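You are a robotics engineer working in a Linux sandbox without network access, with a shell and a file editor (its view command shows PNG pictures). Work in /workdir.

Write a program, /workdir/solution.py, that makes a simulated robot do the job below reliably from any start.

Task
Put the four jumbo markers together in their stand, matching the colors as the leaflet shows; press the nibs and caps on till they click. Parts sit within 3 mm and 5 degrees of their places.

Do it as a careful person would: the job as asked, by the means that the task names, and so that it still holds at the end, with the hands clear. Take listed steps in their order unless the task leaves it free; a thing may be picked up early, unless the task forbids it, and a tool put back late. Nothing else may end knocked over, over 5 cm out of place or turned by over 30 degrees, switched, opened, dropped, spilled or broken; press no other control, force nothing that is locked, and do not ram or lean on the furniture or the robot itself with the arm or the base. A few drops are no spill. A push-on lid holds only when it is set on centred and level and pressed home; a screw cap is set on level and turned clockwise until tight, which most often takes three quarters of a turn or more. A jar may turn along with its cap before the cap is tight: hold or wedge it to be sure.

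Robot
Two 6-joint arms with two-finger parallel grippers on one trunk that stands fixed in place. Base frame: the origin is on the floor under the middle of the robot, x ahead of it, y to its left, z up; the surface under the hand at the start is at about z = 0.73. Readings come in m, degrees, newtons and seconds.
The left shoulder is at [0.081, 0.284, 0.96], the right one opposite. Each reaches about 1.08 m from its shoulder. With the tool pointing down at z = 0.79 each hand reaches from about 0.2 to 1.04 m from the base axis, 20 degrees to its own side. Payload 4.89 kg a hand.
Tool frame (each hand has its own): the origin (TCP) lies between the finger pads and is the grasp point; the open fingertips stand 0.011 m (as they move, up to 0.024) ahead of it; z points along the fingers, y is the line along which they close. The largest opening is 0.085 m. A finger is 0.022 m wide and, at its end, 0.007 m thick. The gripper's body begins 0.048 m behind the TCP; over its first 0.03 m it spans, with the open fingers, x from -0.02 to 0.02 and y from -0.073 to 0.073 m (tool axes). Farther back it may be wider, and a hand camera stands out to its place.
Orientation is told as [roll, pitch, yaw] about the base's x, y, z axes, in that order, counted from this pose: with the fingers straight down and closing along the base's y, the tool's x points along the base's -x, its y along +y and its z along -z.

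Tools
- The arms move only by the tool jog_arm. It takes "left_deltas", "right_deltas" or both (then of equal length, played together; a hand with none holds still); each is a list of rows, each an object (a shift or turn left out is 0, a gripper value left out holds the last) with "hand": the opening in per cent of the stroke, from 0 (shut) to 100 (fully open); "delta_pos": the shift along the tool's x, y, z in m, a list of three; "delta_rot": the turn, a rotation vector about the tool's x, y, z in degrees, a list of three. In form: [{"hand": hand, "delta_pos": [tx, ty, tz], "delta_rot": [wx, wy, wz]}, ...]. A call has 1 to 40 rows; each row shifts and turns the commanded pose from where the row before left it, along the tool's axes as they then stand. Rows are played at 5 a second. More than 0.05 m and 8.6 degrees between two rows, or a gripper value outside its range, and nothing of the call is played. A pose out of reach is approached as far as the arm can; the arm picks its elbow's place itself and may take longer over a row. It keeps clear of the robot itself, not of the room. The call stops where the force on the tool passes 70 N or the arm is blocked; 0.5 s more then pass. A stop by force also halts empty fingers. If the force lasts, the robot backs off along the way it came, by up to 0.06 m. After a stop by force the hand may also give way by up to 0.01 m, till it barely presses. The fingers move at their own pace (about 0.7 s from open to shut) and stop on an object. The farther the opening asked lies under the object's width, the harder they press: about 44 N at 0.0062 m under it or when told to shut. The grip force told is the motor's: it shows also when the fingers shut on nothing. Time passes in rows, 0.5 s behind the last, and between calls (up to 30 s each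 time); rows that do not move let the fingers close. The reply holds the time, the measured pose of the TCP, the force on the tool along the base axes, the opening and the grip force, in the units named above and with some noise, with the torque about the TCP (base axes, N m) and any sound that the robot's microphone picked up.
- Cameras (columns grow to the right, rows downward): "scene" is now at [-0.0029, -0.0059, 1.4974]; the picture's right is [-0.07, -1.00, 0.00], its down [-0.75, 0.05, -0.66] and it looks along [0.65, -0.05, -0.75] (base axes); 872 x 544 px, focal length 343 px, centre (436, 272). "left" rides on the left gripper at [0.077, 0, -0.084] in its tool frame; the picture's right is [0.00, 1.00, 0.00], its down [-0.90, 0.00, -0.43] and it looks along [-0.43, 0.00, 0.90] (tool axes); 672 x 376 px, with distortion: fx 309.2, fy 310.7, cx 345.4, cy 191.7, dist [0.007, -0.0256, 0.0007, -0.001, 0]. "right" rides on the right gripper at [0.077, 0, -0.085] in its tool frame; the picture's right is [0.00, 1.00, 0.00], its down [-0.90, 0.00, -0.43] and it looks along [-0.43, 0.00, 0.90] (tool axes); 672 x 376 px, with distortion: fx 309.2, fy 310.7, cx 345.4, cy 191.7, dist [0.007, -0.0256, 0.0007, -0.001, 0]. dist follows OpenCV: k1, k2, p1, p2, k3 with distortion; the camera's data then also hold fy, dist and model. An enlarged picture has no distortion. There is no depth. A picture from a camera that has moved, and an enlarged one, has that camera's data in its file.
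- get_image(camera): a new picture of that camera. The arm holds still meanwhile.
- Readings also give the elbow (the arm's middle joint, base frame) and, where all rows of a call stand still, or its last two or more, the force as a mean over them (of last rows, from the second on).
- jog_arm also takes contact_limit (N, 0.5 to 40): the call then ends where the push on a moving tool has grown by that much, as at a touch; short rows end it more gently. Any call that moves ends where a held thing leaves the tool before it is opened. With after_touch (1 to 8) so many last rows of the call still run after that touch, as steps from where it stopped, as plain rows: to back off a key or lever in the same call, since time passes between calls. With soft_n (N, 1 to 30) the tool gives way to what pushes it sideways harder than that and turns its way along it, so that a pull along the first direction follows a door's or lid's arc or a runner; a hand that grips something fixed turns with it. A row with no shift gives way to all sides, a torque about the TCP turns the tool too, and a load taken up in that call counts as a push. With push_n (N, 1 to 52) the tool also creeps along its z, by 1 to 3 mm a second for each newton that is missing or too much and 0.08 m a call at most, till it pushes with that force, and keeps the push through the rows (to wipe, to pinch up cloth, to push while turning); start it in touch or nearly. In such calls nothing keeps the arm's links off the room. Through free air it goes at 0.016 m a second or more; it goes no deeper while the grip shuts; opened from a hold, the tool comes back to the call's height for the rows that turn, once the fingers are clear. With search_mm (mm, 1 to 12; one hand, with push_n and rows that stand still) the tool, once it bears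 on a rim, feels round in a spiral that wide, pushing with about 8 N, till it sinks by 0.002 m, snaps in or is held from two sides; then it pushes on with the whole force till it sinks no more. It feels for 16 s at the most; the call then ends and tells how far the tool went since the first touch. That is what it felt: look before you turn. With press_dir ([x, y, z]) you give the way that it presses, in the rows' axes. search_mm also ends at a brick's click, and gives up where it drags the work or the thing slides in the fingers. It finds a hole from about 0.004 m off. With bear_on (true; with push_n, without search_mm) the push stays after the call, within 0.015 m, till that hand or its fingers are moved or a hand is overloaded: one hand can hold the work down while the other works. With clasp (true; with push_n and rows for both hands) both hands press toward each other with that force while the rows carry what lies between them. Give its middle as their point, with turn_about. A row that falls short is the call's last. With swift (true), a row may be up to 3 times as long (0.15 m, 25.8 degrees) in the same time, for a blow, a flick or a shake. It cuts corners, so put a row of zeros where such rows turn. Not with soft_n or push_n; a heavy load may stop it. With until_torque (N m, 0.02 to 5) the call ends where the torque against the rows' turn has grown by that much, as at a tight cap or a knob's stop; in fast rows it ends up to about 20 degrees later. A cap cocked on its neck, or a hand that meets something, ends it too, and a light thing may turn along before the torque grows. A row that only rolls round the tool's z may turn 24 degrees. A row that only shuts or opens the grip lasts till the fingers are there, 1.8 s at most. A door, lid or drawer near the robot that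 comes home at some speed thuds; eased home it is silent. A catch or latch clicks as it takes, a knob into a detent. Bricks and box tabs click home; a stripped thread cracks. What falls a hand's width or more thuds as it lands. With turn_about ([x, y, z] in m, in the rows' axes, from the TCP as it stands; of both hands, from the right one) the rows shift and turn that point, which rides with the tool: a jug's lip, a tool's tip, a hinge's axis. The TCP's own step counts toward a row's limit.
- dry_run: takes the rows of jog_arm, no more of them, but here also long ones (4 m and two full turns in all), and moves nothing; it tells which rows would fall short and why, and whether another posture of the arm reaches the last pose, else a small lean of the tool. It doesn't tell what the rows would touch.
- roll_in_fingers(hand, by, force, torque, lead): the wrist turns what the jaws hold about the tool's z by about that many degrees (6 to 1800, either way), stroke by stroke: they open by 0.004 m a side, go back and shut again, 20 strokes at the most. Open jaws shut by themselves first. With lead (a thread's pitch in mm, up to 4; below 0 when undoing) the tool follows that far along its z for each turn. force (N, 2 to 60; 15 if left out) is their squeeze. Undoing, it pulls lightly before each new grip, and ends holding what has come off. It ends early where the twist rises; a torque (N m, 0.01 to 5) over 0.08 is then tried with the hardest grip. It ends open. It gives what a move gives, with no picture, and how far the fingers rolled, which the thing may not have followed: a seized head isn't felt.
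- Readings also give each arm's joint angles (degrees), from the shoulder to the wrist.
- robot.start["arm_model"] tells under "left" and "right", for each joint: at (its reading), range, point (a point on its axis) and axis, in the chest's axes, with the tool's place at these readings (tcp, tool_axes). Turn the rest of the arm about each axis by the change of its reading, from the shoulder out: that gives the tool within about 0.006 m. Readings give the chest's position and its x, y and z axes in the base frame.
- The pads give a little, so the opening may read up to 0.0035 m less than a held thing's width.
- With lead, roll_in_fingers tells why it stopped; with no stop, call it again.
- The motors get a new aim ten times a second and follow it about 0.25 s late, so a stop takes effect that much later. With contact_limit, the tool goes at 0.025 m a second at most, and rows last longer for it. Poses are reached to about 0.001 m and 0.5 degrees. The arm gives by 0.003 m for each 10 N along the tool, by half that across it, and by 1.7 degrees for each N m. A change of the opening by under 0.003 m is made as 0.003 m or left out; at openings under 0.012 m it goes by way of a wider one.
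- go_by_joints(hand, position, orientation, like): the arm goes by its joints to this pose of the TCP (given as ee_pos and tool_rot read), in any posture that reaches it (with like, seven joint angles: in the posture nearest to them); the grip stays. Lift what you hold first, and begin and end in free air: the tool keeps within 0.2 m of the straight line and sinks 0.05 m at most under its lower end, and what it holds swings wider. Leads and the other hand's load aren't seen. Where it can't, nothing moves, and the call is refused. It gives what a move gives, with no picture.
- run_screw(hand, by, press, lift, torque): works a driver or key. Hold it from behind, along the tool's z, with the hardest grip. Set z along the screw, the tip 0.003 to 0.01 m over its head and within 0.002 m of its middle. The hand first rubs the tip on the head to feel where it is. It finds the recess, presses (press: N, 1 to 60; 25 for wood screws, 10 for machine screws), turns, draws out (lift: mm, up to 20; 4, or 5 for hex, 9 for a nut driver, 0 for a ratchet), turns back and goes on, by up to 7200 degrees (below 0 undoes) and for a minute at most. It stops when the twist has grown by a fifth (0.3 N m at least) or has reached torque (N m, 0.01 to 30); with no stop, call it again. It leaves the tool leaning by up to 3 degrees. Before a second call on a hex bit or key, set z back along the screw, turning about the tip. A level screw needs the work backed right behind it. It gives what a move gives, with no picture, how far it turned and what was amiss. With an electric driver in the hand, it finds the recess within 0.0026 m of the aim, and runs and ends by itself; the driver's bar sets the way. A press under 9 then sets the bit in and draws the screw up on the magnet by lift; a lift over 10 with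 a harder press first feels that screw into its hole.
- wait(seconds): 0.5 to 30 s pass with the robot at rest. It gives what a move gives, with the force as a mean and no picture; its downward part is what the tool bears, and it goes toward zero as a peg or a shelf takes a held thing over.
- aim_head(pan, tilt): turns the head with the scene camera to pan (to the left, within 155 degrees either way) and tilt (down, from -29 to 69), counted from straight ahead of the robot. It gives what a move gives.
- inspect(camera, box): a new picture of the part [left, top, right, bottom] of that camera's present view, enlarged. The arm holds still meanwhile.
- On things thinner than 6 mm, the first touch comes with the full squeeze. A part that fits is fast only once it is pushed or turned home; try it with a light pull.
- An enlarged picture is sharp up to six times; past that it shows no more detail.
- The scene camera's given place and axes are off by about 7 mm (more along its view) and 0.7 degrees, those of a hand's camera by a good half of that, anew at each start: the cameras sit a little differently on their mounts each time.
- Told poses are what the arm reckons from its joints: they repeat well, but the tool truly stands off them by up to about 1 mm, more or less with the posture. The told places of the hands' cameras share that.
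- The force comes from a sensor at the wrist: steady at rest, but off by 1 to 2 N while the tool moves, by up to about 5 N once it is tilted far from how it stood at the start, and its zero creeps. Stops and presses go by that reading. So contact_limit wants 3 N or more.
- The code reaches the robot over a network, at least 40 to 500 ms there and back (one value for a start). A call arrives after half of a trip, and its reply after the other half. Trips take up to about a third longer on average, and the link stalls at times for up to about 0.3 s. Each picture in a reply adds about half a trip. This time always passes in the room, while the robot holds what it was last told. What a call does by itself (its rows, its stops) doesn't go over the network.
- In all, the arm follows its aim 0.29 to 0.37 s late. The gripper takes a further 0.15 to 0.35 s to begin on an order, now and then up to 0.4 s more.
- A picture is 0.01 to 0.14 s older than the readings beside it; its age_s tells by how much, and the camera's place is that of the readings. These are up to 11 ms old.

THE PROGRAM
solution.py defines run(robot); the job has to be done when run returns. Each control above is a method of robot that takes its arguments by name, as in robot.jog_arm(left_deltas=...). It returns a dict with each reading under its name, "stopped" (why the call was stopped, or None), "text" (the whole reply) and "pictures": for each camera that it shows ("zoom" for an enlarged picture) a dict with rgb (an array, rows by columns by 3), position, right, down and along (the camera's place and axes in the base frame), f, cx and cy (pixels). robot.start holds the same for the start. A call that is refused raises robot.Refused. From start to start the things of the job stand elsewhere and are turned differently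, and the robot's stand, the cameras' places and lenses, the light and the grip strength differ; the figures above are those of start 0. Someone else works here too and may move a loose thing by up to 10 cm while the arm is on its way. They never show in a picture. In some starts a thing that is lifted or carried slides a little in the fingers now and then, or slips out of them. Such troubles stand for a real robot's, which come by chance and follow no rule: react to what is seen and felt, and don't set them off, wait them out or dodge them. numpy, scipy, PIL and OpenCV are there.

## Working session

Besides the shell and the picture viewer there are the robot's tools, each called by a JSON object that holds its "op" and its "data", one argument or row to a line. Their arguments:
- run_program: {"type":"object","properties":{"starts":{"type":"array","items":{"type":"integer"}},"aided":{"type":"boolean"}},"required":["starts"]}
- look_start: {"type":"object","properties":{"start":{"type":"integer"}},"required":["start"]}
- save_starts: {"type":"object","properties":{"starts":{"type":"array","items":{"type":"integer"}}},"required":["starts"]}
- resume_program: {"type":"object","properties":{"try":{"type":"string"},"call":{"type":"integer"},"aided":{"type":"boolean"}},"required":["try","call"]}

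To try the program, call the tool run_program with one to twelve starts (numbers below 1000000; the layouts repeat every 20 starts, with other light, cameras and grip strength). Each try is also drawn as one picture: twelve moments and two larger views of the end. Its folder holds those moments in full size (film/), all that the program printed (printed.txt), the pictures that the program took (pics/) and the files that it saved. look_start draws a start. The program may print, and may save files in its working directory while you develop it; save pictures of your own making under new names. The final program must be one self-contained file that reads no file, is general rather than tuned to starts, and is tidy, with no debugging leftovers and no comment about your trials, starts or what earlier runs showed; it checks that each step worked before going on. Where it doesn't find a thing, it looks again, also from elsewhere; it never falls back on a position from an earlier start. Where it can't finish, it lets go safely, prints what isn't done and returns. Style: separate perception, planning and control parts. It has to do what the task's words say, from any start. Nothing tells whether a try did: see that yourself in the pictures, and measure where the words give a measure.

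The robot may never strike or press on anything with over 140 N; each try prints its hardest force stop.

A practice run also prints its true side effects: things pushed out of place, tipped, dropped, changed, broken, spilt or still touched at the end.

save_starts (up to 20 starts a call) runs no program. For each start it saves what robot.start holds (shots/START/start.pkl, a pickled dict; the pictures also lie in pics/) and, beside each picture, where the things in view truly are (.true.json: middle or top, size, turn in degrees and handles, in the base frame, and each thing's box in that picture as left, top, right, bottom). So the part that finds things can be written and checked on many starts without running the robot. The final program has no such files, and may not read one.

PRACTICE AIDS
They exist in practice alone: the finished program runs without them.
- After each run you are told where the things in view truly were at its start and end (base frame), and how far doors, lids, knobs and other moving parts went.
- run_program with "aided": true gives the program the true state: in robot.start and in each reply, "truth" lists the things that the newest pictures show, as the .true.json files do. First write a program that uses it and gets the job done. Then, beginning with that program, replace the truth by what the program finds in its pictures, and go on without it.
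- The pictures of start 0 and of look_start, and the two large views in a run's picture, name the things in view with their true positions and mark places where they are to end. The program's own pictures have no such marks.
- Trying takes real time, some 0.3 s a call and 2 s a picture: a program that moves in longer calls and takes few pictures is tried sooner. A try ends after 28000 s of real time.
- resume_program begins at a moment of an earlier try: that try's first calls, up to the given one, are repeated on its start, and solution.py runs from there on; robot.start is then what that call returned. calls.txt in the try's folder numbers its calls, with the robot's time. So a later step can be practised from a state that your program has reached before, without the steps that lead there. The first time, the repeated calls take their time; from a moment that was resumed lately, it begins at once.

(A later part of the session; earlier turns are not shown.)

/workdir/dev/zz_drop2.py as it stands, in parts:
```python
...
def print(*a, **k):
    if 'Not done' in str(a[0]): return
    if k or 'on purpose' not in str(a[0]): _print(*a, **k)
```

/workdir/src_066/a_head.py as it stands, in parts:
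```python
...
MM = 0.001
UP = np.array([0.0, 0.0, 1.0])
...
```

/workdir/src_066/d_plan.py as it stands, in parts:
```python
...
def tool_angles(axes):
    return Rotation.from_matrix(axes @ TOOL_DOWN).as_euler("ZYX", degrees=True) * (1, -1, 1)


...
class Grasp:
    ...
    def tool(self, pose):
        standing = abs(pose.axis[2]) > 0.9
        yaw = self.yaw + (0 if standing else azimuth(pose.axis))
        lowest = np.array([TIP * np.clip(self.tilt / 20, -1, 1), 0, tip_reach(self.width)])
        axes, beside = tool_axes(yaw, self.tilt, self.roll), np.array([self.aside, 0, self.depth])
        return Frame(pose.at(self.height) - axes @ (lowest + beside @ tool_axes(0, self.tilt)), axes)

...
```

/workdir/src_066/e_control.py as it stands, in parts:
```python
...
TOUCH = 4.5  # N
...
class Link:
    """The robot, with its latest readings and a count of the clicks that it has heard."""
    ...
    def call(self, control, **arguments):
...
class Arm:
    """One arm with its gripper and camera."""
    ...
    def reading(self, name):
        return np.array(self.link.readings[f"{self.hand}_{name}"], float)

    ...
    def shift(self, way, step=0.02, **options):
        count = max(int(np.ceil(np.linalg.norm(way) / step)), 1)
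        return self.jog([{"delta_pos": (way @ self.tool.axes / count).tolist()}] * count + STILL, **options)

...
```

```bash
cd /workdir && cat src/e_control.py
```

```text
# ======================================================================================
# Control
# ======================================================================================

GIVE_DOWN, GIVE_ASIDE = 0.35 * MM, 0.15 * MM  # how far the tool yields to a newton
ROWS_PER_CALL, STILL = 40, [{}, {}]
STEP, SWING = 0.045, 7.5  # the longest row, and its widest turn
TOUCH = 4.5  # N


class Setback(Exception):
    """A step didn't go as planned."""


class NoWay(Setback):
    """The arm can't get to a place."""


def crop(picture, middle, width):
    """A box within the picture and of its shape, about so many pixels wide around the middle."""
    size = np.array(picture["rgb"].shape[1::-1])
    half = size / 2 * np.clip(width / size[0], 1 / 6, 0.98)
    middle = np.clip(middle, half, size - half)
    return np.concatenate([middle - half, middle + half]).astype(int).tolist()


class Link:
    """The robot, with its latest readings and a count of the clicks that it has heard."""

    def __init__(self, robot):
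        self.robot, self.readings, self.clicks = robot, robot.start, 0

    def call(self, control, **arguments):
        try:
            reply = getattr(self.robot, control)(**arguments)
        except self.robot.Refused as refusal:
            raise Setback(f"{control} was refused: {refusal}") from refusal
        if "left_ee_pos" in reply:
            self.readings = reply
        self.clicks += len(re.findall("heard:.*(?:snap|click)", reply["text"]))
        return reply

    def scene(self, middle=None, width=None):
        """The head camera's view, or the part of it around a pixel, enlarged."""
        if middle is None:
            picture = self.call("get_image", camera="scene")["pictures"]["scene"]
        else:
            box = crop(self.robot.start["pictures"]["scene"], middle, width)
            picture = self.call("inspect", camera="scene", box=box)["pictures"]["zoom"]
        return View(picture, camera_frame(picture))


@dataclass
class Load:
    """A part in the fingers."""
    part: Sighting  # as it lay before
    grasp: Grasp
    held: Pose  # in the tool's frame


class Arm:
    """One arm with its gripper and camera."""

    def __init__(self, link, hand):
        self.link, self.hand, self.load = link, hand, None
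        self.offset = np.zeros(3)  # makes its told positions agree with those of the other arm
        self.lens = link.robot.start["pictures"][hand]
        self.gains = np.ones(3)  # take the colour cast out of its pictures
        self.mount = self.tool.inverse().then(camera_frame(self.lens))

    def reading(self, name):
        return np.array(self.link.readings[f"{self.hand}_{name}"], float)

    @property
    def tool(self):
        return Frame(self.reading("ee_pos") + self.offset, turn("xyz", self.reading("tool_rot")) @ TOOL_DOWN)

    @property
    def width(self):
        return float(self.reading("width"))

    @property
    def force(self):
        return self.reading("ft_force")

    def sunk(self, point):
        """How far the held part's foot is below this point."""
        return point[2] - self.load.held.moved_by(self.tool).foot[2]

    def spheres(self):
        return hand_spheres(min(self.width, STROKE), self.load and (self.load.grasp.kind, self.load.held))

    def rows(self, corners, step, swing, pause=STILL):
        rows, last = [], self.tool
        for corner in corners:
            for tool in line(self.hand, last, corner, step, swing):
                change, last = last.inverse().then(tool), tool
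                rows.append({"delta_pos": change.origin.tolist(),
                             "delta_rot": Rotation.from_matrix(change.axes).as_rotvec(degrees=True).tolist()})
            rows += pause
        return rows

    def jog(self, rows, **options):
        """Play the rows; tells whether a touch that the options allow for has ended them."""
        for first in range(0, len(rows), ROWS_PER_CALL):
            deltas = {f"{self.hand}_deltas": rows[first:first + ROWS_PER_CALL]}
            reply = self.link.call("jog_arm", **deltas, **options)
            if self.load and self.width < self.load.grasp.width - 4.5 * MM:
                self.load = None
                raise Setback("it slipped out of the fingers")
            if "out of reach" in reply["text"]:
                raise NoWay("the arm fell short of its place")
            if reply["stopped"] and not options:
                raise Setback(reply["stopped"])
            if reply["stopped"]:
                return True
        return False

    def move(self, *corners, step=STEP):
        self.jog(self.rows(corners, step, SWING))

    def can_follow(self, corners):
        """Whether the robot has the whole way in reach, tried with the rows of the move if they fit in a call."""
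        rows = self.rows(corners, STEP, SWING, pause=[])
        if len(rows) > ROWS_PER_CALL:
            rows = self.rows(corners, 2.5 * STEP, 2.5 * SWING, pause=[])
        return "short" not in self.link.call("dry_run", **{f"{self.hand}_deltas": rows})["text"]

    def settle(self, goal):
        """Move to the goal, and take out what is left of the way."""
        for _ in range(3):
            self.move(goal, step=0.02)
            error = self.tool.inverse().then(goal)
            if np.linalg.norm(error.origin) < 0.35 * MM and Rotation.from_matrix(error.axes).magnitude() < 0.005:
                break

    def travel(self, goals, obstacles, onward=np.zeros(3), opening=None):
        """Go to the first of these goals that has a free way and lets the hand shift onward; gives that goal.

        A new opening is set before the way if the fingers have room for that, else after it.
        """
        early = opening is not None and clearance(self.hand, self.tool, hand_spheres(opening), obstacles) > 6 * MM
        spheres = hand_spheres(opening) if early else self.spheres()
        for goal in goals:
            for corners in itertools.islice(routes(self.hand, self.tool, goal, spheres, obstacles), 3):
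                if self.can_follow(corners + [goal.shifted(onward)]):
                    if early:
                        self.open(opening)
                    self.move(*corners)
                    if opening is not None and not early:
                        self.open(opening)
                    return goal
        raise NoWay("the arm has no free way there")

    def shift(self, way, step=0.02, **options):
        count = max(int(np.ceil(np.linalg.norm(way) / step)), 1)
        return self.jog([{"delta_pos": (way @ self.tool.axes / count).tolist()}] * count + STILL, **options)

    def lower(self, goal, step=3 * MM):
        """Creep to the goal; tells whether the hand touched something on the way."""
        return self.jog(self.rows([goal], step, 2), contact_limit=TOUCH)

    def land(self, goal):
        """Come down from above until the hand touches something; tells whether that happened at the goal."""
        self.settle(goal.shifted(0.022 * UP))
        return self.lower(goal.shifted(-3 * MM * UP), 1.5 * MM) and self.tool.origin[2] < goal.origin[2] + 2 * MM

    def open(self, opening):
        if self.load or abs(self.width - opening) > 1.5 * MM:
            self.load = None
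            self.jog([{"hand": float(np.clip(100 * opening / STROKE, 0, 100))}])

    def shut(self):
        self.jog([{"hand": 0}])

    def relief(self, anchor, rest):
        """The sideways step that keeps the tool over the anchor and yields to what pushes it aside."""
        return 0.5 * (anchor - self.tool.origin + GIVE_ASIDE * (self.force - rest)) * (1, 1, 0)

    def feed(self, depth, most, rest):
        """Go down by `depth`, but only until something clicks or the push has grown to `most`."""
        clicks, anchor, free = self.link.clicks, self.tool.origin, (self.force - rest)[2] < 2
        bottom = anchor[2] - depth
        for _ in range(25):
            push, left = (self.force - rest)[2], self.tool.origin[2] - bottom
            if push > most or left < 0.4 * MM or self.link.clicks > clicks:
                break
            if free and left > 3 * MM:
                self.shift(self.relief(self.tool.origin, rest) - left * UP, 2 * MM, contact_limit=TOUCH)
                anchor, free = self.tool.origin, False
            else:
                step = np.clip((most - push) * GIVE_DOWN, MM, 2.5 * MM)
                self.shift(self.relief(anchor, rest) - step * UP)
                free = (self.force - rest)[2] < 2 and self.tool.origin[2] - bottom < left - step / 2

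    def ease(self, rest):
        """Take the push off again."""
        anchor = self.tool.origin
        for _ in range(8):
            push = (self.force - rest)[2]
            if push < 2.5:
                break
            self.shift(self.relief(anchor, rest) + min(push * GIVE_DOWN, 4 * MM) * UP)

    def wrench(self):
        """The force on the tool and the torque about it, as a mean of a few readings at rest."""
        readings = []
        for _ in range(3):
            self.link.call("wait", seconds=0.5)
            readings.append([self.force, self.reading("torque")])
        return np.mean(readings, axis=0)

    def touch_point(self, rest, level):
        """Where on this level the tool bears, going by how its wrench has changed."""
        force, torque = self.wrench() - rest
        force[2], drop = max(force[2], 1), level - self.tool.origin[2]
        return self.tool.origin + (np.cross(UP, torque) + drop * force) / force[2]

    def look(self, target, width):
        """An enlarged view, about so wide at the target, with the fingers left aside."""
        tool, lens = self.tool, self.lens
        camera = tool.then(self.mount)
        local = camera.to_local(target)
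        box = crop(lens, (lens["cx"], lens["cy"]) + lens["f"] * local[:2] / local[2], lens["f"] * width / local[2])
        picture = self.link.call("inspect", camera=self.hand, box=box)["pictures"]["zoom"]
        return View(picture, camera, self.gains).without(hulls=tool.to_world(finger_points(min(self.width, STROKE))))
```

```bash
cd /workdir && cat src/f_job.py
```

```text
# ======================================================================================
# The job
# ======================================================================================

ROUNDS = 8  # tries at each part
HEAD_AIMS = ((0, 50), (15, 50), (-15, 50), (0, 62), (0, 38))  # pan, tilt
RING_VIEWS = ((70, 0, 0.27), (0, 30, 0.24), (-70, 0, 0.27), (0, -30, 0.22), (0, 0, 0.18),
              (35, 20, 0.3), (-35, -15, 0.3))  # the tool's yaw and tilt, and the camera's distance
SEARCH_SPOTS = ((-0.01, 0.25), (-0.1, 0.08), (0.13, 0.33), (-0.08, 0.48),
                (0.1, 0.1), (0.18, 0.5))  # from the stand: ahead, and toward the hand's own side
LINE_UPS, TOUCHES, NUDGE = 3, 5, 0.7 * MM  # for a part that catches on a rim
HOLD_PUSH, TOP_PUSH, LIGHT_PUSH = 27, 55, 8  # N
ENTERED, SEATED = 3 * MM, 3 * MM  # how far past the rim, and how near its seat, a part has to be
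OVERHANG = 3 * MM  # how far the pads may reach past a sleeve's foot
BACK_OFF = 2.5 * MM  # after each touch on a rim
TRIAL_LIFT = 9 * MM  # leaves a marker that comes along well within its hole
CLOSED = 1 * MM  # a joint that is this tight has clicked, heard or not
SIDESTEPS = (0, 1.5 * MM, -1.5 * MM)  # for fingertips that land on an edge beside their part


class Job:
    def __init__(self, robot):
        self.link = Link(robot)
        self.arms = {hand: Arm(self.link, hand) for hand in HANDS}
        self.board, self.arm = None, None  # the arm at work; the other one is parked
        self.home = set()  # the parts that were seen in their seats
        self.clicked = set()  # those that were heard to click
        self.misses = collections.Counter()  # how often each part escaped a grasp
        self.nudges = collections.Counter()  # how often each part was nudged
        self.searches = 0

    def work(self):
        self.get_to_know()
        for name in STEPS:
            for attempt, colour in itertools.product(range(ROUNDS), self.order(name)):
                if (name, colour) not in self.home and self.is_due(name, colour):
                    try:
                        self.assemble(name, colour, attempt)
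                    except Setback as setback:
                        print(f"{colour} {name}: {setback}")
                        self.let_go()
                        if (name, colour) in self.board.loose:
                            self.board.forget_around(self.board.loose[name, colour].pose.foot)

    def order(self, name):
        """The colours, those whose parts lie on the side of the arm at work first."""
        def far(colour):
            part = self.board.loose.get((name, colour))
            return part is None or self.board.hands_for(part.pose.foot)[0] != self.arm.hand
        return sorted(COLOURS, key=far)

    def is_due(self, name, colour):
        return all((earlier, colour) in self.home for earlier in STEPS[:STEPS.index(name)])

    def undone(self):
        return [f"{colour} {name}" for name in STEPS for colour in COLOURS if (name, colour) not in self.home]

    # ---- Getting to know the table

    def get_to_know(self):
        """Find the board, check each hand's camera on it, and look over both sides."""
        self.find_board()
        views = []
        for hand in HANDS:
            self.use(hand)
            self.calibrate()
            self.measure_heap()
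            with contextlib.suppress(Setback):
                views.append(self.overview(SEARCH_SPOTS[0]))
                self.note_parts(views[-1])
        self.board.leaflet = leaflet_foot(views, self.board.frame)

    def find_board(self):
        for hand, arm in self.arms.items():
            with contextlib.suppress(NoWay):
                arm.move(Frame(np.array([0.36, 0.33 * HANDS[hand], 1.2]), TOOL_DOWN))
        for pan, tilt in HEAD_AIMS:
            view = self.link.scene()
            for stand, slots in map(stand_from_rings, itertools.islice(find_rings(view, TABLE_HINT - TABLE_LEVEL), 4)):
                close = self.link.scene(view.project(stand.origin), 0.36 * view.scale(stand.origin))
                if len(ring_outlines(close, stand)) > 1:
                    self.board = Board(stand, slots, *clutter_map(view, stand))
                    return
            self.link.call("aim_head", pan=pan, tilt=tilt)
        raise Setback("the stand wasn't found")

    def park(self, arm):
        spot = self.board.frame.to_world([0, 0.36 * HANDS[arm.hand], 0])
        if np.linalg.norm(arm.tool.origin[1:] - (spot[1], 1.2)) > 0.02:
            arm.travel([Frame(np.array([x, spot[1], 1.2]), TOOL_DOWN) for x in (0.36, 0.42)], Obstacles(self.board))

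    def use(self, hand):
        """Put this arm to work, with the other one out of its way."""
        for arm in self.arms.values():
            if arm.hand != hand:
                self.park(arm)
        self.arm = self.arms[hand]

    def calibrate(self):
        """Measure the camera's colour cast and mount, and the stand's place, by looking from several sides."""
        arm, board, sightings = self.arm, self.board, []
        for yaw, tilt, distance in RING_VIEWS:
            axes = tool_axes(board.yaw + yaw * HANDS[arm.hand], tilt)
            eye = arm.mount.origin + distance * arm.mount.axes @ unit(np.array([0, -0.1, 1]))
            with contextlib.suppress(Setback):
                arm.travel([Frame(board.frame.origin - axes @ eye, axes)], Obstacles(board))
                if not sightings:
                    arm.gains *= white_balance(arm.look(board.frame.origin, 0.5), board.frame)
                view = arm.look(board.frame.origin, 0.42 if yaw else 0.28)
                outlines = ring_outlines(view, board.frame)
                sightings += [(arm.tool, view, outlines)] if len(outlines) > 2 else []
            if len(sightings) >= 4:
                mount, stand, error = calibrate(sightings, arm.mount, board.frame, board.slots)
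                if error < 0.4 * MM:
                    break
        else:
            raise Setback(f"the {arm.hand} hand's camera couldn't be checked on the stand")
        arm.mount = mount
        if arm.hand == next(iter(HANDS)):
            board.place(stand)
        else:
            arm.offset = board.frame.origin - stand.origin

    def measure_heap(self):
        """Look at a heap of cloth on this hand's side from the stand, from the front and from above."""
        board = self.board
        points = board.heap()
        points = points[board.frame.to_local(points)[:, 1] * HANDS[self.arm.hand] > 0]
        if len(points) == 0:
            return
        middle, front = points.mean(axis=0, keepdims=True) - 0.03 * UP, board.yaw + 180
        inward = azimuth(board.frame.origin - middle[0])
        sides = (inward + 15, 60), (inward, 35), (front, 35), (front, 88), (front, 70)
        self.trim_heap(middle, sides, 0.38, 0.55, ["heap"])

    def measure_room(self, point):
        """Look at the room over this point beside the heap: low from the stand, from above and from outside."""
        yaw, outward = self.board.yaw, 90 * HANDS[self.arm.hand]
        sides = (yaw - outward, 35), (yaw + 180, 88), (yaw + outward, 70)
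        self.trim_heap(point[None] + 0.04 * UP, sides, 0.25, 0.3)

    def trim_heap(self, points, sides, distance, width, without=()):
        """Carve the heap with a view from about each (azimuth, elevation) that the arm can take."""
        for side, elevation in sides:
            ways = [sight_line(side + aside, elevation + rise) for rise in (0, 10, -10) for aside in (0, 15, -15)]
            with contextlib.suppress(Setback):
                self.board.carve_heap(self.view_from(points, ways, distance, width, without))

    def view_from(self, points, ways, distance, width, without=()):
        """Look at the points from the first of these directions that the arm can take."""
        arm, board = self.arm, self.board
        goals = viewpoints(arm.hand, arm.tool, arm.mount, points, ways, distance, width, Obstacles(board, without))
        arm.travel(goals, Obstacles(board))
        arm.open(STROKE)
        return arm.look(points.mean(axis=0), width)

    def note_parts(self, view):
        """Update the loose parts from this view, and give those that it shows by name and colour."""
        board = self.board
        cut_off = [(KINDS[part.name].pieces, part.pose) for part in board.loose.values()
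                   if not in_full_view(view, part)]
        clear = view.without(board.marker_solids() + cut_off)
        seen = {(part.name, colour): part for colour in COLOURS for part in find_parts(clear, colour, board)
                if in_full_view(view, part)}
        for key, part in list(seen.items()):
            if key in board.loose and part.share < min(0.7, board.loose[key].share):
                continue
            board.loose = {other: known for other, known in board.loose.items()
                           if known.colour != part.colour or other in seen or not clash(view, known, part)}
            board.loose[key] = part
        return seen

    def overview(self, spot):
        board = self.board
        target = board.frame.to_world([(spot[0], spot[1] * HANDS[self.arm.hand], 0.09)])
        ways = [sight_line(board.yaw + 180, elevation) for elevation in (84, 75, 65)]
        return self.view_from(target, ways, 0.33, 0.52)

    def search(self, key):
        """Look over the table until the part is found, on the side of the arm at work first."""
        self.searches += 1
        aside = 0.025 * heading(140 * self.searches)[:2]  # each search has views of its own
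        hands = sorted(HANDS, key=lambda hand: hand != self.arm.hand)
        for spots, hand in itertools.product((SEARCH_SPOTS[:2], SEARCH_SPOTS[2:]), hands):
            self.use(hand)
            for spot in spots:
                with contextlib.suppress(Setback):
                    if key in self.note_parts(self.overview(spot + aside)) and self.board.loose[key].share > 0.7:
                        return
        if key not in self.board.loose:
            raise Setback("it is nowhere to be seen")

    def locate(self, name, colour):
        """The part's sighting, measured well enough to plan a grasp."""
        key, kind, board = (name, colour), KINDS[name], self.board
        if key not in board.loose:
            self.search(key)
        part = board.loose[key]
        if board.in_rack(part.pose):
            return part
        self.use(board.hands_for(part.pose.foot)[0])
        if board.is_by_heap(part.pose.at(kind.length / 2)):
            self.measure_room(part.pose.at(kind.length / 2))
        ends, views = part.pose.at(np.array([[-0.015], [kind.length + 0.015]])) + 0.005 * UP, []
        for end in (0, 180):
            ways = [sight_line(azimuth(part.pose.axis) + end + aside, elevation)
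                    for elevation in (42, 52, 62, 75) for aside in (15, -15, 35, -35)]
            with contextlib.suppress(NoWay):
                views.append(self.view_from(ends, ways, 0.2, 0.1 + kind.length, [key]))
        if not views:
            raise Setback("the camera can't get near it")
        found = [seen[key] for seen in map(self.note_parts, views) if key in seen]
        part = orient([view.without(board.marker_solids()) for view in views], found or [part], board)
        if part.share < 0.55:
            board.loose.pop(key, None)
            raise Setback("it isn't where it was seen before")
        board.loose[key] = part
        return part

    # ---- Taking and laying down

    def fetch(self, name, colour):
        """Take a part in a hold that suits its marker, first getting it into the open if need be."""
        for _ in range(5):
            part = self.locate(name, colour)
            plan = None if self.misses[name, colour] % 2 else self.approach(part, strict=True)
            if not plan and self.nudge(part):
                self.misses[name, colour] = 0
                continue
            grasp, direct = plan or self.approach(part, strict=False) or (None, False)
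            if grasp is None:
                self.make_room(part)
                continue
            self.pick(part, grasp)
            if direct:
                return
            self.lay_down()
        raise Setback("it couldn't be brought into the open")

    def make_room(self, part):
        """Take away a part that lies close beside this one."""
        for key in self.board.neighbours(part):
            other = self.locate(*key)
            plan = self.approach(other, strict=False)
            if plan:
                self.pick(other, plan[0])
                self.lay_down()
                return
        raise Setback("the fingers have no room to take it")

    def approach(self, part, strict):
        """Bring a hand over the part; gives its grasp, and whether that leads straight to the marker."""
        plans = pick_plans(part, self.board, strict)
        for hand, grasp, direct in put_last(4 * self.misses[part.name, part.colour], plans):
            self.use(hand)
            ready, goal = grasp.ready(part.pose), grasp.tool(part.pose)
            with contextlib.suppress(NoWay):
                self.arm.travel([ready], Obstacles(self.board), goal.origin - ready.origin, grasp.opening)
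                return grasp, direct
        return None

    def sight_again(self, part):
        """From above the part: measure it once more."""
        kind, key = KINDS[part.name], (part.name, part.colour)
        view = self.arm.look(part.pose.at(0.6 * kind.length), 0.06 + kind.length)
        now = refine([view.without(self.board.marker_solids())], part, self.board)
        if now.share < 0.5 or np.linalg.norm(now.pose.at(kind.grip) - part.pose.at(kind.grip)) > 8 * MM:
            del self.board.loose[key]
            raise Setback("it isn't where it was seen before")
        self.board.loose[key] = now
        return now

    def nudge(self, part):
        """Roll or drag a part away from what it lies against; tells whether there was a way to do so."""
        key = part.name, part.colour
        for hand, nudge, yaw in put_last(max(self.nudges[key] - 1, 0), nudge_plans(part, self.board)):
            self.use(hand)
            arm, (tool, _) = self.arm, next(nudge.strokes(part.pose, yaw))
            try:
                arm.travel([tool.shifted(0.05 * UP)], Obstacles(self.board), -0.05 * UP, nudge.opening)
            except NoWay:
                continue
            part = self.sight_again(part)
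            self.nudges[key] += 1
            for tool, shift in nudge.strokes(part.pose, yaw):
                if not any(arm.land(tool.shifted(aside * tool.axes[:, 0])) for aside in SIDESTEPS):
                    break
                arm.shift(-TOUCH * GIVE_DOWN * UP)
                arm.shift(shift, 5 * MM if nudge.along else 2 * MM, contact_limit=3 * TOUCH)
                arm.shift(7 * MM * UP, MM)
            else:
                part.pose = nudge.result(part.pose)
            arm.shift(0.05 * UP)
            return True
        return False

    def pick(self, part, grasp):
        """From above the part: take it and lift it."""
        arm, board, key = self.arm, self.board, (part.name, part.colour)
        part = self.sight_again(part)
        goal, ready = grasp.tool(part.pose), grasp.ready(part.pose)
        arm.settle(ready.shifted(-0.015 * UP))
        self.misses[key] += 1
        if arm.lower(goal) and arm.tool.origin[2] > goal.origin[2] + 2 * MM:
            raise Setback("the fingers met something on the way down")
        arm.shut()
        if not -3.5 * MM < arm.width - grasp.width < 2.5 * MM:
            arm.open(grasp.opening)
            raise Setback("the fingers didn't close on it as they should")
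        arm.load = Load(board.loose.pop(key), grasp, grasp.held(part.pose, arm.tool))
        self.misses[key] -= 1
        self.nudges[key] = 0
        arm.move(ready, step=0.015)

    def lay_down(self):
        """Lay the held part on a free spot of the mat, or else put it back where it was."""
        arm, board, load = self.arm, self.board, self.arm.load
        back = tool_for(load.held, load.part.pose, tool_angles(load.grasp.tool(load.part.pose).axes)[0])
        spots = itertools.chain(lay_downs(arm.hand, load.grasp, load.held, board), [back])
        above = arm.travel((spot.shifted(0.045 * UP) for spot in spots), Obstacles(board))
        arm.settle(above.shifted(-0.012 * UP))
        self.set_down(0.034)

    def set_down(self, depth):
        """Lower the held part until it rests, by `depth` at the most, and let go of it."""
        arm, load, rest = self.arm, self.arm.load, self.arm.force
        arm.feed(depth, TOUCH, rest)
        arm.ease(rest)
        part = Sighting(load.part.name, load.part.colour, load.held.moved_by(arm.tool), 0.5)
        self.board.loose[part.name, part.colour] = part
        arm.open(load.grasp.opening)
        arm.shift(0.05 * UP)

    def let_go(self):
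        """After a setback: get the hand clear, and put down what it still holds."""
        arm = self.arm
        with contextlib.suppress(Setback):
            if arm.shift(0.04 * UP, 5 * MM, contact_limit=2 * TOUCH):
                arm.shift(-0.05 * arm.tool.axes[:, 2], 5 * MM, contact_limit=2 * TOUCH)
        for put_down in (self.lay_down, lambda: self.set_down(arm.tool.origin[2] - self.board.level(TABLE_LEVEL))):
            with contextlib.suppress(Setback):
                if arm.load:
                    put_down()

    # ---- Putting together

    def assemble(self, name, colour, attempt):
        """Get one part into its place, and check that it is there."""
        kind, key = KINDS[name], (name, colour)
        proud = self.inspect_marker(name, colour) if attempt else None
        if proud is None:
            self.clicked.discard(key)
            self.fetch(name, colour)
            with self.listening(key):
                self.insert(kind, colour, STEPS.index(name))
            proud = self.inspect_marker(name, colour)
        if proud is None:
            raise Setback("it isn't on its marker")
        if proud > SEATED or kind.clicks and key not in self.clicked:
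            with self.listening(key):
                self.press_home(name, colour, proud)
            proud = self.inspect_marker(name, colour)
        if proud is None or proud > SEATED:
            raise Setback("it hasn't gone home")
        if kind.clicks and key not in self.clicked and (attempt == 0 or proud > CLOSED):
            raise Setback("it hasn't clicked")
        self.home.add(key)

    @contextlib.contextmanager
    def listening(self, key):
        """Take any click that is heard meanwhile for this part's."""
        clicks = self.link.clicks
        try:
            yield
        finally:
            if self.link.clicks > clicks:
                self.clicked.add(key)

    def line_up(self, kind, colour, step):
        """Hold the part over its marker and measure both; gives the tool's yaw there."""
        arm, board, load = self.arm, self.board, self.arm.load
        marker, top = board.markers[colour], board.markers[colour].at(marker_top(step))
        aside = 0.025 if abs(load.held.axis[0]) < 0.4 else 0.0  # lets the camera see past an upright hand's load
        goal = arm.travel((tool_for(load.held, Pose(top + 0.055 * UP + aside * heading(yaw), UP), yaw)
                           for yaw in seating_yaws(arm.hand, kind, load.held, colour, board)), Obstacles(board))
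        yaw = tool_angles(goal.axes)[0]
        high = arm.look(top + 0.05 * UP + aside / 2 * heading(yaw), 0.26)
        unmarked = high.without([(marker_pieces(step), marker)])
        load.held, share = pose_in_hand(unmarked, arm.tool, colour, kind, load.held)
        if share < 0.45:
            raise Setback("it can't be made out in the fingers")
        if kind.clicks and overhang(kind, load.held) > OVERHANG:
            raise Setback("it sits too deep between the fingers")
        views = [high.without([(kind.pieces, load.held.moved_by(arm.tool))])]
        arm.move(tool_for(load.held, Pose(top + 0.015 * UP + aside * heading(yaw), UP), yaw), step=0.02)
        views.append(arm.look(top, 0.18).without([(kind.pieces, load.held.moved_by(arm.tool))]))
        marker, share = marker_pose(views, colour, step, marker)
        if share < 0.45:
            raise Setback("its marker can't be made out")
        board.markers[colour] = marker
        return yaw

    def insert(self, kind, colour, step):
        """Bring the held part down into or onto its marker, and let go of it there."""
        arm, board = self.arm, self.board
        clear, depth = marker_top(step) - kind.mouth, kind.mouth - kind.seat - kind.release
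        for _ in range(LINE_UPS):
            yaw = self.line_up(kind, colour, step)
            mouth = board.markers[colour].at(kind.mouth)
            arm.settle(tool_for(arm.load.held, Pose(mouth + (clear + 3 * MM) * UP, UP), yaw))
            rest = arm.wrench()
            if self.enter(kind, mouth, yaw, rest) or kind.clicks and self.clings(kind, colour, step, mouth):
                spare = 0 if kind.release else 1.5 * MM
                arm.feed(depth + spare - arm.sunk(mouth), HOLD_PUSH if kind.clicks else LIGHT_PUSH, rest[0])
                arm.ease(rest[0])
                if arm.sunk(mouth) > depth - 0.015:
                    board.done[colour] = step + 1
                    arm.open(2 * kind.radius + PLAYS[1])
                    arm.shift((max(kind.length - kind.grip, 0.02) + 0.03) * UP)
                    return
            arm.shift((arm.sunk(mouth) + clear + 0.02) * UP, 5 * MM)
        raise Setback("it catches on its marker")

    def enter(self, kind, mouth, yaw, rest):
        """Lower the held part past the rim; where it lands on that, lift it and try again nearer the middle."""
        arm = self.arm
        for _ in range(TOUCHES):
            arm.feed(ENTERED + 1.5 * MM - arm.sunk(mouth), LIGHT_PUSH, rest[0])
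            if abs(arm.sunk(mouth)) > ENTERED:  # it is in, or it has landed on something above the rim
                return arm.sunk(mouth) > 0
            foot = arm.load.held.moved_by(arm.tool).foot
            rim = unit(arm.touch_point(rest, foot[2]) - foot)
            arm.ease(rest[0])
            mouth = mouth + (NUDGE if kind.clicks else -NUDGE) * rim  # a sleeve goes toward the touch, a rod away
            arm.shift(BACK_OFF * UP)
            arm.settle(tool_for(arm.load.held, Pose(np.array([*mouth[:2], foot[2] + BACK_OFF]), UP), yaw))
        return False

    def clings(self, kind, colour, step, mouth):
        """Raise a sleeve a little from where it caught; tells whether its marker comes along with it."""
        arm = self.arm
        arm.shift(TRIAL_LIFT * UP, 5 * MM)
        view = arm.look(mouth, 0.18).without([(kind.pieces, arm.load.held.moved_by(arm.tool))])
        return has_risen(view, colour, step, self.board.markers[colour], BACK_OFF + TRIAL_LIFT)

    def inspect_marker(self, name, colour):
        """How far the part stands proud of its seat, or None if it isn't on its marker."""
        board, step = self.board, STEPS.index(name)
        top, views = marker_top(step + 1), []
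        ends = board.markers[colour].at(np.array([[-0.012], [top + 0.016]]))
        for side in (1, -1):
            ways = [sight_line(board.yaw + 180 + side * aside, elevation)
                    for elevation in (38, 48) for aside in (32, 20, 8)]
            views.append(self.view_from(ends, ways, 0.2, 0.08 + 1.5 * top, [colour]))
        board.markers[colour], proud = seating(views, colour, name, board.markers[colour])
        board.done[colour] = step + (proud is not None)
        return proud

    def press_home(self, name, colour, proud):
        """Press on the part from above: on a nib's shoulder with the neck between the fingertips, else on its top."""
        arm, board, kind = self.arm, self.board, KINDS[name]
        width, height = (2 * NECK_RADIUS, NECK[0]) if name == "nib" else (0.0, kind.length)
        point, opening = board.markers[colour].at(kind.seat + proud + height), width and width + 6 * MM
        above = point + UP * (tip_reach(width) + 0.04)
        goals = (Frame(above, tool_axes(yaw)) for yaw in press_yaws(arm.hand, point, opening, colour, board))
        goal = arm.travel(goals, Obstacles(board), opening=opening)
        arm.settle(goal.shifted(-0.012 * UP))
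        rest = arm.force
        arm.lower(goal.shifted(-0.038 * UP))
        if width:
            arm.shut()
        arm.feed(max(proud, 0) + 7 * MM, TOP_PUSH if kind.clicks else LIGHT_PUSH, rest)
        arm.ease(rest)
        if width:
            arm.open(opening)
        arm.shift(0.045 * UP)

    def finish(self):
        """Leave the hands empty and clear of the table."""
        for _ in range(4 if self.arm else 0):
            with contextlib.suppress(Setback):
                if not self.arm.load:
                    self.park(self.arm)
                    return
            self.let_go()


def run(robot):
    job = Job(robot)
    try:
        job.work()
    except Setback as setback:
        print(f"Stopped: {setback}")
    finally:
        job.finish()
    undone = job.undone()
    print(f"Not done: {', '.join(undone)}." if undone else "All four markers are put together.")
```

```bash
cd /workdir && cat dev/zz_probe614.py; cat dev/mk.sh; ls runs/065_start639 | grep -v '^o_' | head; ls runs/065_start639/pics | head -5; grep -rl "70" runs/065_start639/*.json runs/065_start639/*.txt 2>/dev/null
```

```text
def run(robot):
    np.set_printoptions(precision=2, suppress=True, linewidth=200)
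    link = Link.__new__(Link); link.robot, link.readings, link.clicks = robot, robot.start, 0
    arm = Arm.__new__(Arm); arm.link, arm.hand, arm.load, arm.offset = link, "left", None, np.zeros(3)
    def state(tag):
        r = link.call("get_image", camera="left")
        t = r["truth"]; t = t["things"] if isinstance(t, dict) else t
        out = [f"{x['name'].split()[-1]} {np.array(x['centre']) * 1000} t{x['tilt']}" for x in t if x["name"].startswith("blue") and "cap" not in x["name"]]
        print(tag, arm.tool.origin * 1000, tool_angles(arm.tool.axes), "F", arm.force, "T", arm.reading("torque"), "w %.1f" % (arm.width * 1000), "|", " ; ".join(out), "clicks", link.clicks)
        return t
    t = state("start"); print([x for x in t if x["name"].startswith("blue")]); print(link.readings["left_joint angles"], link.readings["left_elbow"])
    f0 = arm.force
    for k in range(22):
        arm.shift(-(2 if k < 5 else 1) * MM * UP); state(f"down{k}")
        if (arm.force - f0)[2] > 14: break
    for k in range(12):
        arm.shift(2 * MM * UP); state(f"up{k}")
#!/bin/bash
# mk.sh [extra files]: solution.py = src + extras
cd /workdir && cat src/*.py "$@" > solution.py && python -c "import ast;ast.parse(open('solution.py').read())" && wc -l solution.py
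calls.txt
film
film.png
pics
printed.txt
solution.py
000_left.json
000_left.png
000_right.json
000_right.png
000_scene.json
runs/065_start639/calls.txt
```

```bash
cd /workdir && cp solution.py /workdir/final_066.py && dev/mk.sh dev/z_debug.py
```

```text
2117 solution.py
```

{"op": "run_program", "data": {
  "starts": [639,634],
  "aided": true
}}

```text
start 639: the program ran to its end; ended at 1056 s after 737 calls; force stops 1, the hardest at 70 N; side effects: none; picture: runs/067_start639/film.png
truly, at the start (base frame, m): pink jumbo barrel middle [0.535, 0.228, 0.789], turned -90.0 degrees; pink ink core middle [0.535, -0.374, 0.791], turned -90.0 degrees; yellow jumbo barrel middle [0.535, 0.116, 0.789], turned -90.0 degrees; yellow ink core middle [0.535, -0.206, 0.791], turned -90.0 degrees; green jumbo barrel middle [0.535, 0.284, 0.789], turned -90.0 degrees; green ink core middle [0.535, -0.318, 0.791], turned -90.0 degrees; blue jumbo barrel middle [0.535, 0.172, 0.789], turned -90.0 degrees; blue ink core middle [0.535, -0.262, 0.791], turned -90.0 degrees; pink jumbo nib middle [0.483, 0.295, 0.757], turned 166.0 degrees; pink jumbo cap middle [0.346, -0.101, 0.757], turned 59.0 degrees; yellow jumbo nib middle [0.352, -0.022, 0.757], turned 65.0 degrees; yellow jumbo cap middle [0.339, -0.262, 0.757], turned -110.0 degrees; green jumbo nib middle [0.377, 0.36, 0.74], turned 87.0 degrees; green jumbo cap middle [0.462, -0.306, 0.757], turned -85.0 degrees; blue jumbo nib middle [0.339, 0.318, 0.757], turned 84.0 degrees; blue jumbo cap middle [0.417, -0.351, 0.757], turned -3.0 degrees
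truly, at the end (base frame, m): pink jumbo barrel middle [0.465, 0.039, 0.794], turned -90.0 degrees; yellow jumbo barrel middle [0.466, -0.017, 0.794], turned -90.0 degrees; green jumbo barrel middle [0.465, -0.072, 0.794], turned -91.0 degrees; blue jumbo barrel middle [0.465, -0.129, 0.794], turned -91.0 degrees; pink jumbo nib middle [0.465, 0.039, 0.854], turned -170.0 degrees; pink jumbo cap middle [0.465, 0.039, 0.871], turned -170.0 degrees; yellow jumbo nib middle [0.466, -0.017, 0.854], turned -168.0 degrees; yellow jumbo cap middle [0.466, -0.017, 0.871], turned 164.0 degrees; green jumbo nib middle [0.465, -0.072, 0.854], turned 179.0 degrees; green jumbo cap middle [0.465, -0.072, 0.871], turned 170.0 degrees; blue jumbo nib middle [0.465, -0.129, 0.854], turned -168.0 degrees; blue jumbo cap middle [0.465, -0.129, 0.871], turned 166.0 degrees
yellow cap: stopped in row 3 (right hand): the force on the tool passed its limit at 70 N (the readings are from after the stop); the commanded pose is now the measured one
All four markers are put together.

start 634: the program ran to its end; ended at 1347 s after 781 calls; force stops 0; side effects: none; picture: runs/067_start634/film.png
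truly, at the start (base frame, m): pink jumbo barrel middle [0.735, 0.178, 0.789], turned -90.0 degrees; pink ink core middle [0.735, -0.424, 0.791], turned -90.0 degrees; yellow jumbo barrel middle [0.735, 0.066, 0.789], turned -90.0 degrees; yellow ink core middle [0.735, -0.256, 0.791], turned -90.0 degrees; green jumbo barrel middle [0.735, 0.234, 0.789], turned -90.0 degrees; green ink core middle [0.735, -0.368, 0.791], turned -90.0 degrees; blue jumbo barrel middle [0.735, 0.122, 0.789], turned -90.0 degrees; blue ink core middle [0.735, -0.312, 0.791], turned -90.0 degrees; pink jumbo nib middle [0.554, 0.11, 0.757], turned 19.0 degrees; pink jumbo cap middle [0.579, -0.24, 0.757], turned 9.0 degrees; yellow jumbo nib middle [0.521, 0.247, 0.757], turned 13.0 degrees; yellow jumbo cap middle [0.549, -0.416, 0.757], turned 25.0 degrees; green jumbo nib middle [0.825, 0.182, 0.74], turned -81.0 degrees; green jumbo cap middle [0.682, -0.4, 0.757], turned 90.0 degrees; blue jumbo nib middle [0.657, 0.315, 0.74], turned 93.0 degrees; blue jumbo cap middle [0.519, -0.46, 0.757], turned 32.0 degrees
truly, at the end (base frame, m): pink jumbo barrel middle [0.664, -0.011, 0.794], turned -90.0 degrees; pink ink core middle [0.664, -0.01, 0.804], turned -57.0 degrees; yellow jumbo barrel middle [0.664, -0.067, 0.794], turned -91.0 degrees; yellow ink core middle [0.664, -0.068, 0.804], turned -89.0 degrees; green jumbo barrel middle [0.664, -0.123, 0.794], turned -90.0 degrees; green ink core middle [0.664, -0.124, 0.804], turned -92.0 degrees; blue jumbo barrel middle [0.664, -0.18, 0.794], turned -75.0 degrees; blue ink core middle [0.663, -0.18, 0.804], turned -95.0 degrees; pink jumbo nib middle [0.664, -0.011, 0.854], turned 175.0 degrees; pink jumbo cap middle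 [0.664, -0.011, 0.871], turned -89.0 degrees; yellow jumbo nib middle [0.664, -0.067, 0.854], turned 172.0 degrees; yellow jumbo cap middle [0.664, -0.067, 0.871], turned 167.0 degrees; green jumbo nib middle [0.664, -0.123, 0.854], turned 150.0 degrees; green jumbo cap middle [0.664, -0.123, 0.871], turned -179.0 degrees; blue jumbo nib middle [0.664, -0.18, 0.854], turned 180.0 degrees; blue jumbo cap middle [0.664, -0.18, 0.871], turned -164.0 degrees
pink cap: the fingers didn't close on it as they should
All four markers are put together.
```

```bash
cd /workdir && grep -n -B32 -A14 "passed its limit" runs/067_start639/log.txt | head -75 | cut -c1-210
```

```text
226- 740.1 #524   seen 524 pca 1.00
227- 740.1 #524   orient pink cap [-125.6  -70.6  -20.1] az 61 lean 90.0 1.00 err [-0.3  0.7 -0.9] tilt 90 [(521, 'foot', 1.0), (524, 'head', 0.02)]
228- 749.3 #527   pick right w 20 play 14 h 18 yaw 0 tilt -45 roll 0.0
229- 749.3 #528   refine 528 [-125.7  -71.1  -19.8] az 61 lean 90.1 moved [-0.  -0.5  0.3] 1.00 err [-0.3  0.2 -0.5] tilt 90
230- 760.3 #534   picked w 19.6 g 36
231- 764.6 #537   held 537 foot change [ 0.1 -0.3  0.2] axis [-0.3 -0.3 -0. ] 1.00 err [-0.1  0.4 -0.8] tilt 0
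232- 766.5 #539   target 539 [ 0.5 84.7 82.9] change [ 1.  -0.2 -0.7] lean [-0.1 -0.1] 0.99
233- 774.1 #545    feed 0.0261 8 [0.9 0.4 0.5]
234- 778.0 #546      r [-15.9  85.5 105.9] [ 0.  44.9  0. ] F [1.1 0.3 1.4] w 19.6 ['contac']  []
235- 778.0 #546    feed 0.0032 27 [0.9 0.4 0.5]
236- 779.4 #547      r [-16.   85.4 105.8] [ 0. 45.  0.] F [0.8 0.1 1.8] w 19.6 ['contac'] stopped in row 4 (right hand): touch by as muc []
237- 780.7 #548      r [-16.1  85.5 105.5] [-0.1 45.2  0.1] F [0.6 0.2 7.7] w 19.6 []  []
238- 782.0 #549      r [-16.2  85.8 105.4] [-0.2 45.5  0.2] F [ 0.6 -0.4 11.7] w 19.6 []  []
239- 783.4 #550      r [-16.2  85.6 105.2] [-0.4 45.7  0.4] F [ 0.7 -0.3 16.3] w 19.6 []  []
240- 784.7 #551      r [-16.1  85.8 104.9] [-0.5 46.   0.5] F [ 0.4  0.2 20.4] w 19.6 []  []
241- 786.0 #552      r [-15.8  85.6 104.6] [-0.7 46.4  0.8] F [ 0.2  0.4 25.8] w 19.6 []  []
242- 787.4 #553      r [-16.2  85.  103.8] [-0.6 46.2  0.6] F [-0.2  0.  27. ] w 19.6 []  ['heard: snap']
243- 787.4 #553    ease [0.9 0.4 0.5]
244- 788.7 #554      r [-16.   84.7 103.9] [-0.5 45.9  0.5] F [ 0.8  0.4 18.5] w 19.6 []  []
245- 790.0 #555      r [-15.7  85.  104.3] [-0.3 45.6  0.3] F [ 1.1  0.4 10.4] w 19.6 []  []
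246- 791.3 #556      r [-16.   84.9 104.6] [-0.1 45.3  0.2] F [1.7 1.  3.6] w 19.6 []  []
247- 792.7 #557      r [-15.8  85.  104.7] [-0.1 45.1  0.1] F [2.  0.9 1.5] w 19.6 []  []
248- 803.2 #566   seating 563 [ 0.2 84.4 -0.3] lean [-0.3 -0.1] proud 0.62 true (0.0, 0)
249- 803.2 #566  == yellow cap 0
250- 811.5 #572   seen 569 yca 1.00
251- 811.5 #572   seen 572 yca 1.00
252- 811.5 #572   orient yellow cap [-119.  -201.5  -19.7] az -111 lean 90.4 1.00 err [-0.5  1.2 -0.6] tilt 90 [(569, 'head', 0.04), (572, 'foot', 1.0)]
253- 817.4 #575   pick right w 20 play 14 h 16 yaw 0 tilt 0 roll 0
254- 817.4 #576   refine 576 [-119.2 -201.7  -19.4] az -111 lean 90.4 moved [-0.2 -0.2  0.3] 1.00 err [-0.7  1.  -0.3] tilt 90
255- 828.4 #582   picked w 19.1 g 36
256- 834.0 #585    feed 0.034 4.5 [0.6 0.7 0.1]
257- 838.5 #586      r [-125.6 -219.9   -3.4] [0.5 0.6 0. ] F [1.  1.  0.7] w 19.1 ['contac'] stopped in row 20 (right hand): touch by as mu []
258: 840.0 #587      r [-126.5 -220.    -3.8] [0.5 0.5 0. ] F [1.7 0.6 0. ] w 19.1 [] stopped in row 3 (right hand): the force on the tool passed its limit  ['stops so far: 1, the hardest at 70 N']
259: 840.0 #587  SETBACK stopped in row 3 (right hand): the force on the tool passed its limit at 70 N (the readings are from after the stop); the commanded pose is now the measured one
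260- 842.7 #588      r [-126.7 -220.    35.9] [0.5 0.6 0. ] F [0.6 0.4 0.6] w 19.1 ['contac']  ['stops so far: 1, the hardest at 70 N']
261- 844.2 #590      r [-125.9 -219.9   41.6] [0.5 0.7 0. ] F [0.2 0.5 0. ] w 19.1 []  ['stops so far: 1, the hardest at 70 N']
262- 845.5 #591      r [-126.2 -219.7   28.5] [0.  0.6 0. ] F [0.8 0.6 0.6] w 19.1 []  ['stops so far: 1, the hardest at 70 N']
263- 846.9 #592      r [-126.2 -219.7   28.5] [0.  0.6 0. ] F [0.8 0.8 0.5] w 19.1 []  ['stops so far: 1, the hardest at 70 N']
264- 848.2 #593      r [-126.1 -220.8   29.7] [0.5 0.6 0. ] F [0.6 0.8 0. ] w 19.1 []  ['stops so far: 1, the hardest at 70 N']
265- 848.2 #593    feed 0.034 4.5 [0.6 0.8 0. ]
266- 853.3 #594      r [-125.6 -220.6   -3.8] [0.5 0.6 0. ] F [-5.2  0.8 12.8] w 19.1 ['contac'] stopped in row 20 (right hand): touch by as mu ['stops so far: 1, the hardest at 70 N']
267- 853.3 #594    ease [0.6 0.8 0. ]
268- 854.6 #595      r [-125.8 -221.     0.3] [0.5 0.7 0. ] F [-0.2  0.8 -0.6] w 19.1 []  ['stops so far: 1, the hardest at 70 N']
269- 856.1 #596      r [-125.8 -221.     0.3] [0.5 0.6 0. ] F [-0.2  0.8 -0.5] w 34.5 []  ['stops so far: 1, the hardest at 70 N']
270- 857.9 #597      r [-126.  -221.    50.5] [0.5 0.6 0. ] F [0.3 1.1 0. ] w 34.5 []  ['stops so far: 1, the hardest at 70 N']
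271- 857.9 #597   laid down
272- 857.9 #597  == green cap 0
273- 861.3 #599      r [  70.1 -295.7   88.3] [75.3 30.   0. ] F [-0.9 -0.9 -1.4] w 34.5 []  ['stops so far: 1, the hardest at 70 N']
```

```bash
cd /workdir && cat > dev/zz_probe639.py <<'EOF'


def run(robot):
    np.set_printoptions(precision=2, suppress=True, linewidth=200)
    link = Link.__new__(Link); link.robot, link.readings, link.clicks = robot, robot.start, 0
    arm = Arm.__new__(Arm); arm.link, arm.hand, arm.load, arm.offset = link, "right", None, np.zeros(3)
    def state(tag, pic=True):
        text = [l[:110] for l in link.readings["text"].split("\n") if l.startswith(("stop", "heard"))]
        out = []
        if pic:
            r = link.call("get_image", camera="right")
            t = r["truth"]; t = t["things"] if isinstance(t, dict) else t
            out = [f"{np.array(x['centre']) * 1000} t{x['tilt']}" for x in t if x["name"] == "yellow jumbo cap"]
        print(tag, arm.tool.origin * 1000, tool_angles(arm.tool.axes), "F", arm.force, "T", arm.reading("torque"), "w %.1f" % (arm.width * 1000), "|", out, text)
    state("start"); print(link.readings["right_joint angles"], link.readings["right_elbow"])
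    link.call("get_image", camera="scene")
    for k in range(4):
        arm.shift(-1.0 * MM * UP, contact_limit=40); state(f"down{k}")
    print(link.readings["right_joint angles"], link.readings["right_elbow"])
    arm.shift(10 * MM * UP); state("up")
    for k in range(2):
        arm.shift(-12 * MM * UP, 2 * MM, contact_limit=TOUCH); state("touch")
        arm.shift(-1.4 * MM * UP, contact_limit=40); state("more")
        arm.shift(10 * MM * UP); state("up")
EOF
dev/mk.sh dev/zz_probe639.py; sed -n 584,600p runs/065_start639/calls.txt | tr '\n' ';'; echo;  sed -n 580,597p runs/067_start639/calls.txt | tr '\n' ';'
```

```text
2027 solution.py
584 833.9 s jog_arm;585 835.6 s jog_arm;586 835.8 s dry_run;587 839.9 s jog_arm;588 841.3 s jog_arm;589 842.6 s jog_arm;590 844.0 s jog_arm;591 848.7 s jog_arm;592 850.1 s jog_arm;593 851.4 s jog_arm;594 852.8 s jog_arm;595 854.1 s jog_arm;596 855.4 s jog_arm;597 857.1 s jog_arm;598 857.4 s dry_run;599 861.5 s jog_arm;600 863.2 s jog_arm;
580 824.9 s jog_arm;581 826.4 s jog_arm;582 828.4 s jog_arm;583 828.5 s dry_run;584 832.6 s jog_arm;585 834.0 s jog_arm;586 838.5 s jog_arm;587 840.0 s jog_arm;588 842.7 s jog_arm;589 842.9 s dry_run;590 844.2 s jog_arm;591 845.5 s jog_arm;592 846.9 s jog_arm;593 848.2 s jog_arm;594 853.3 s jog_arm;595 854.6 s jog_arm;596 856.1 s jog_arm;597 857.9 s jog_arm;
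```

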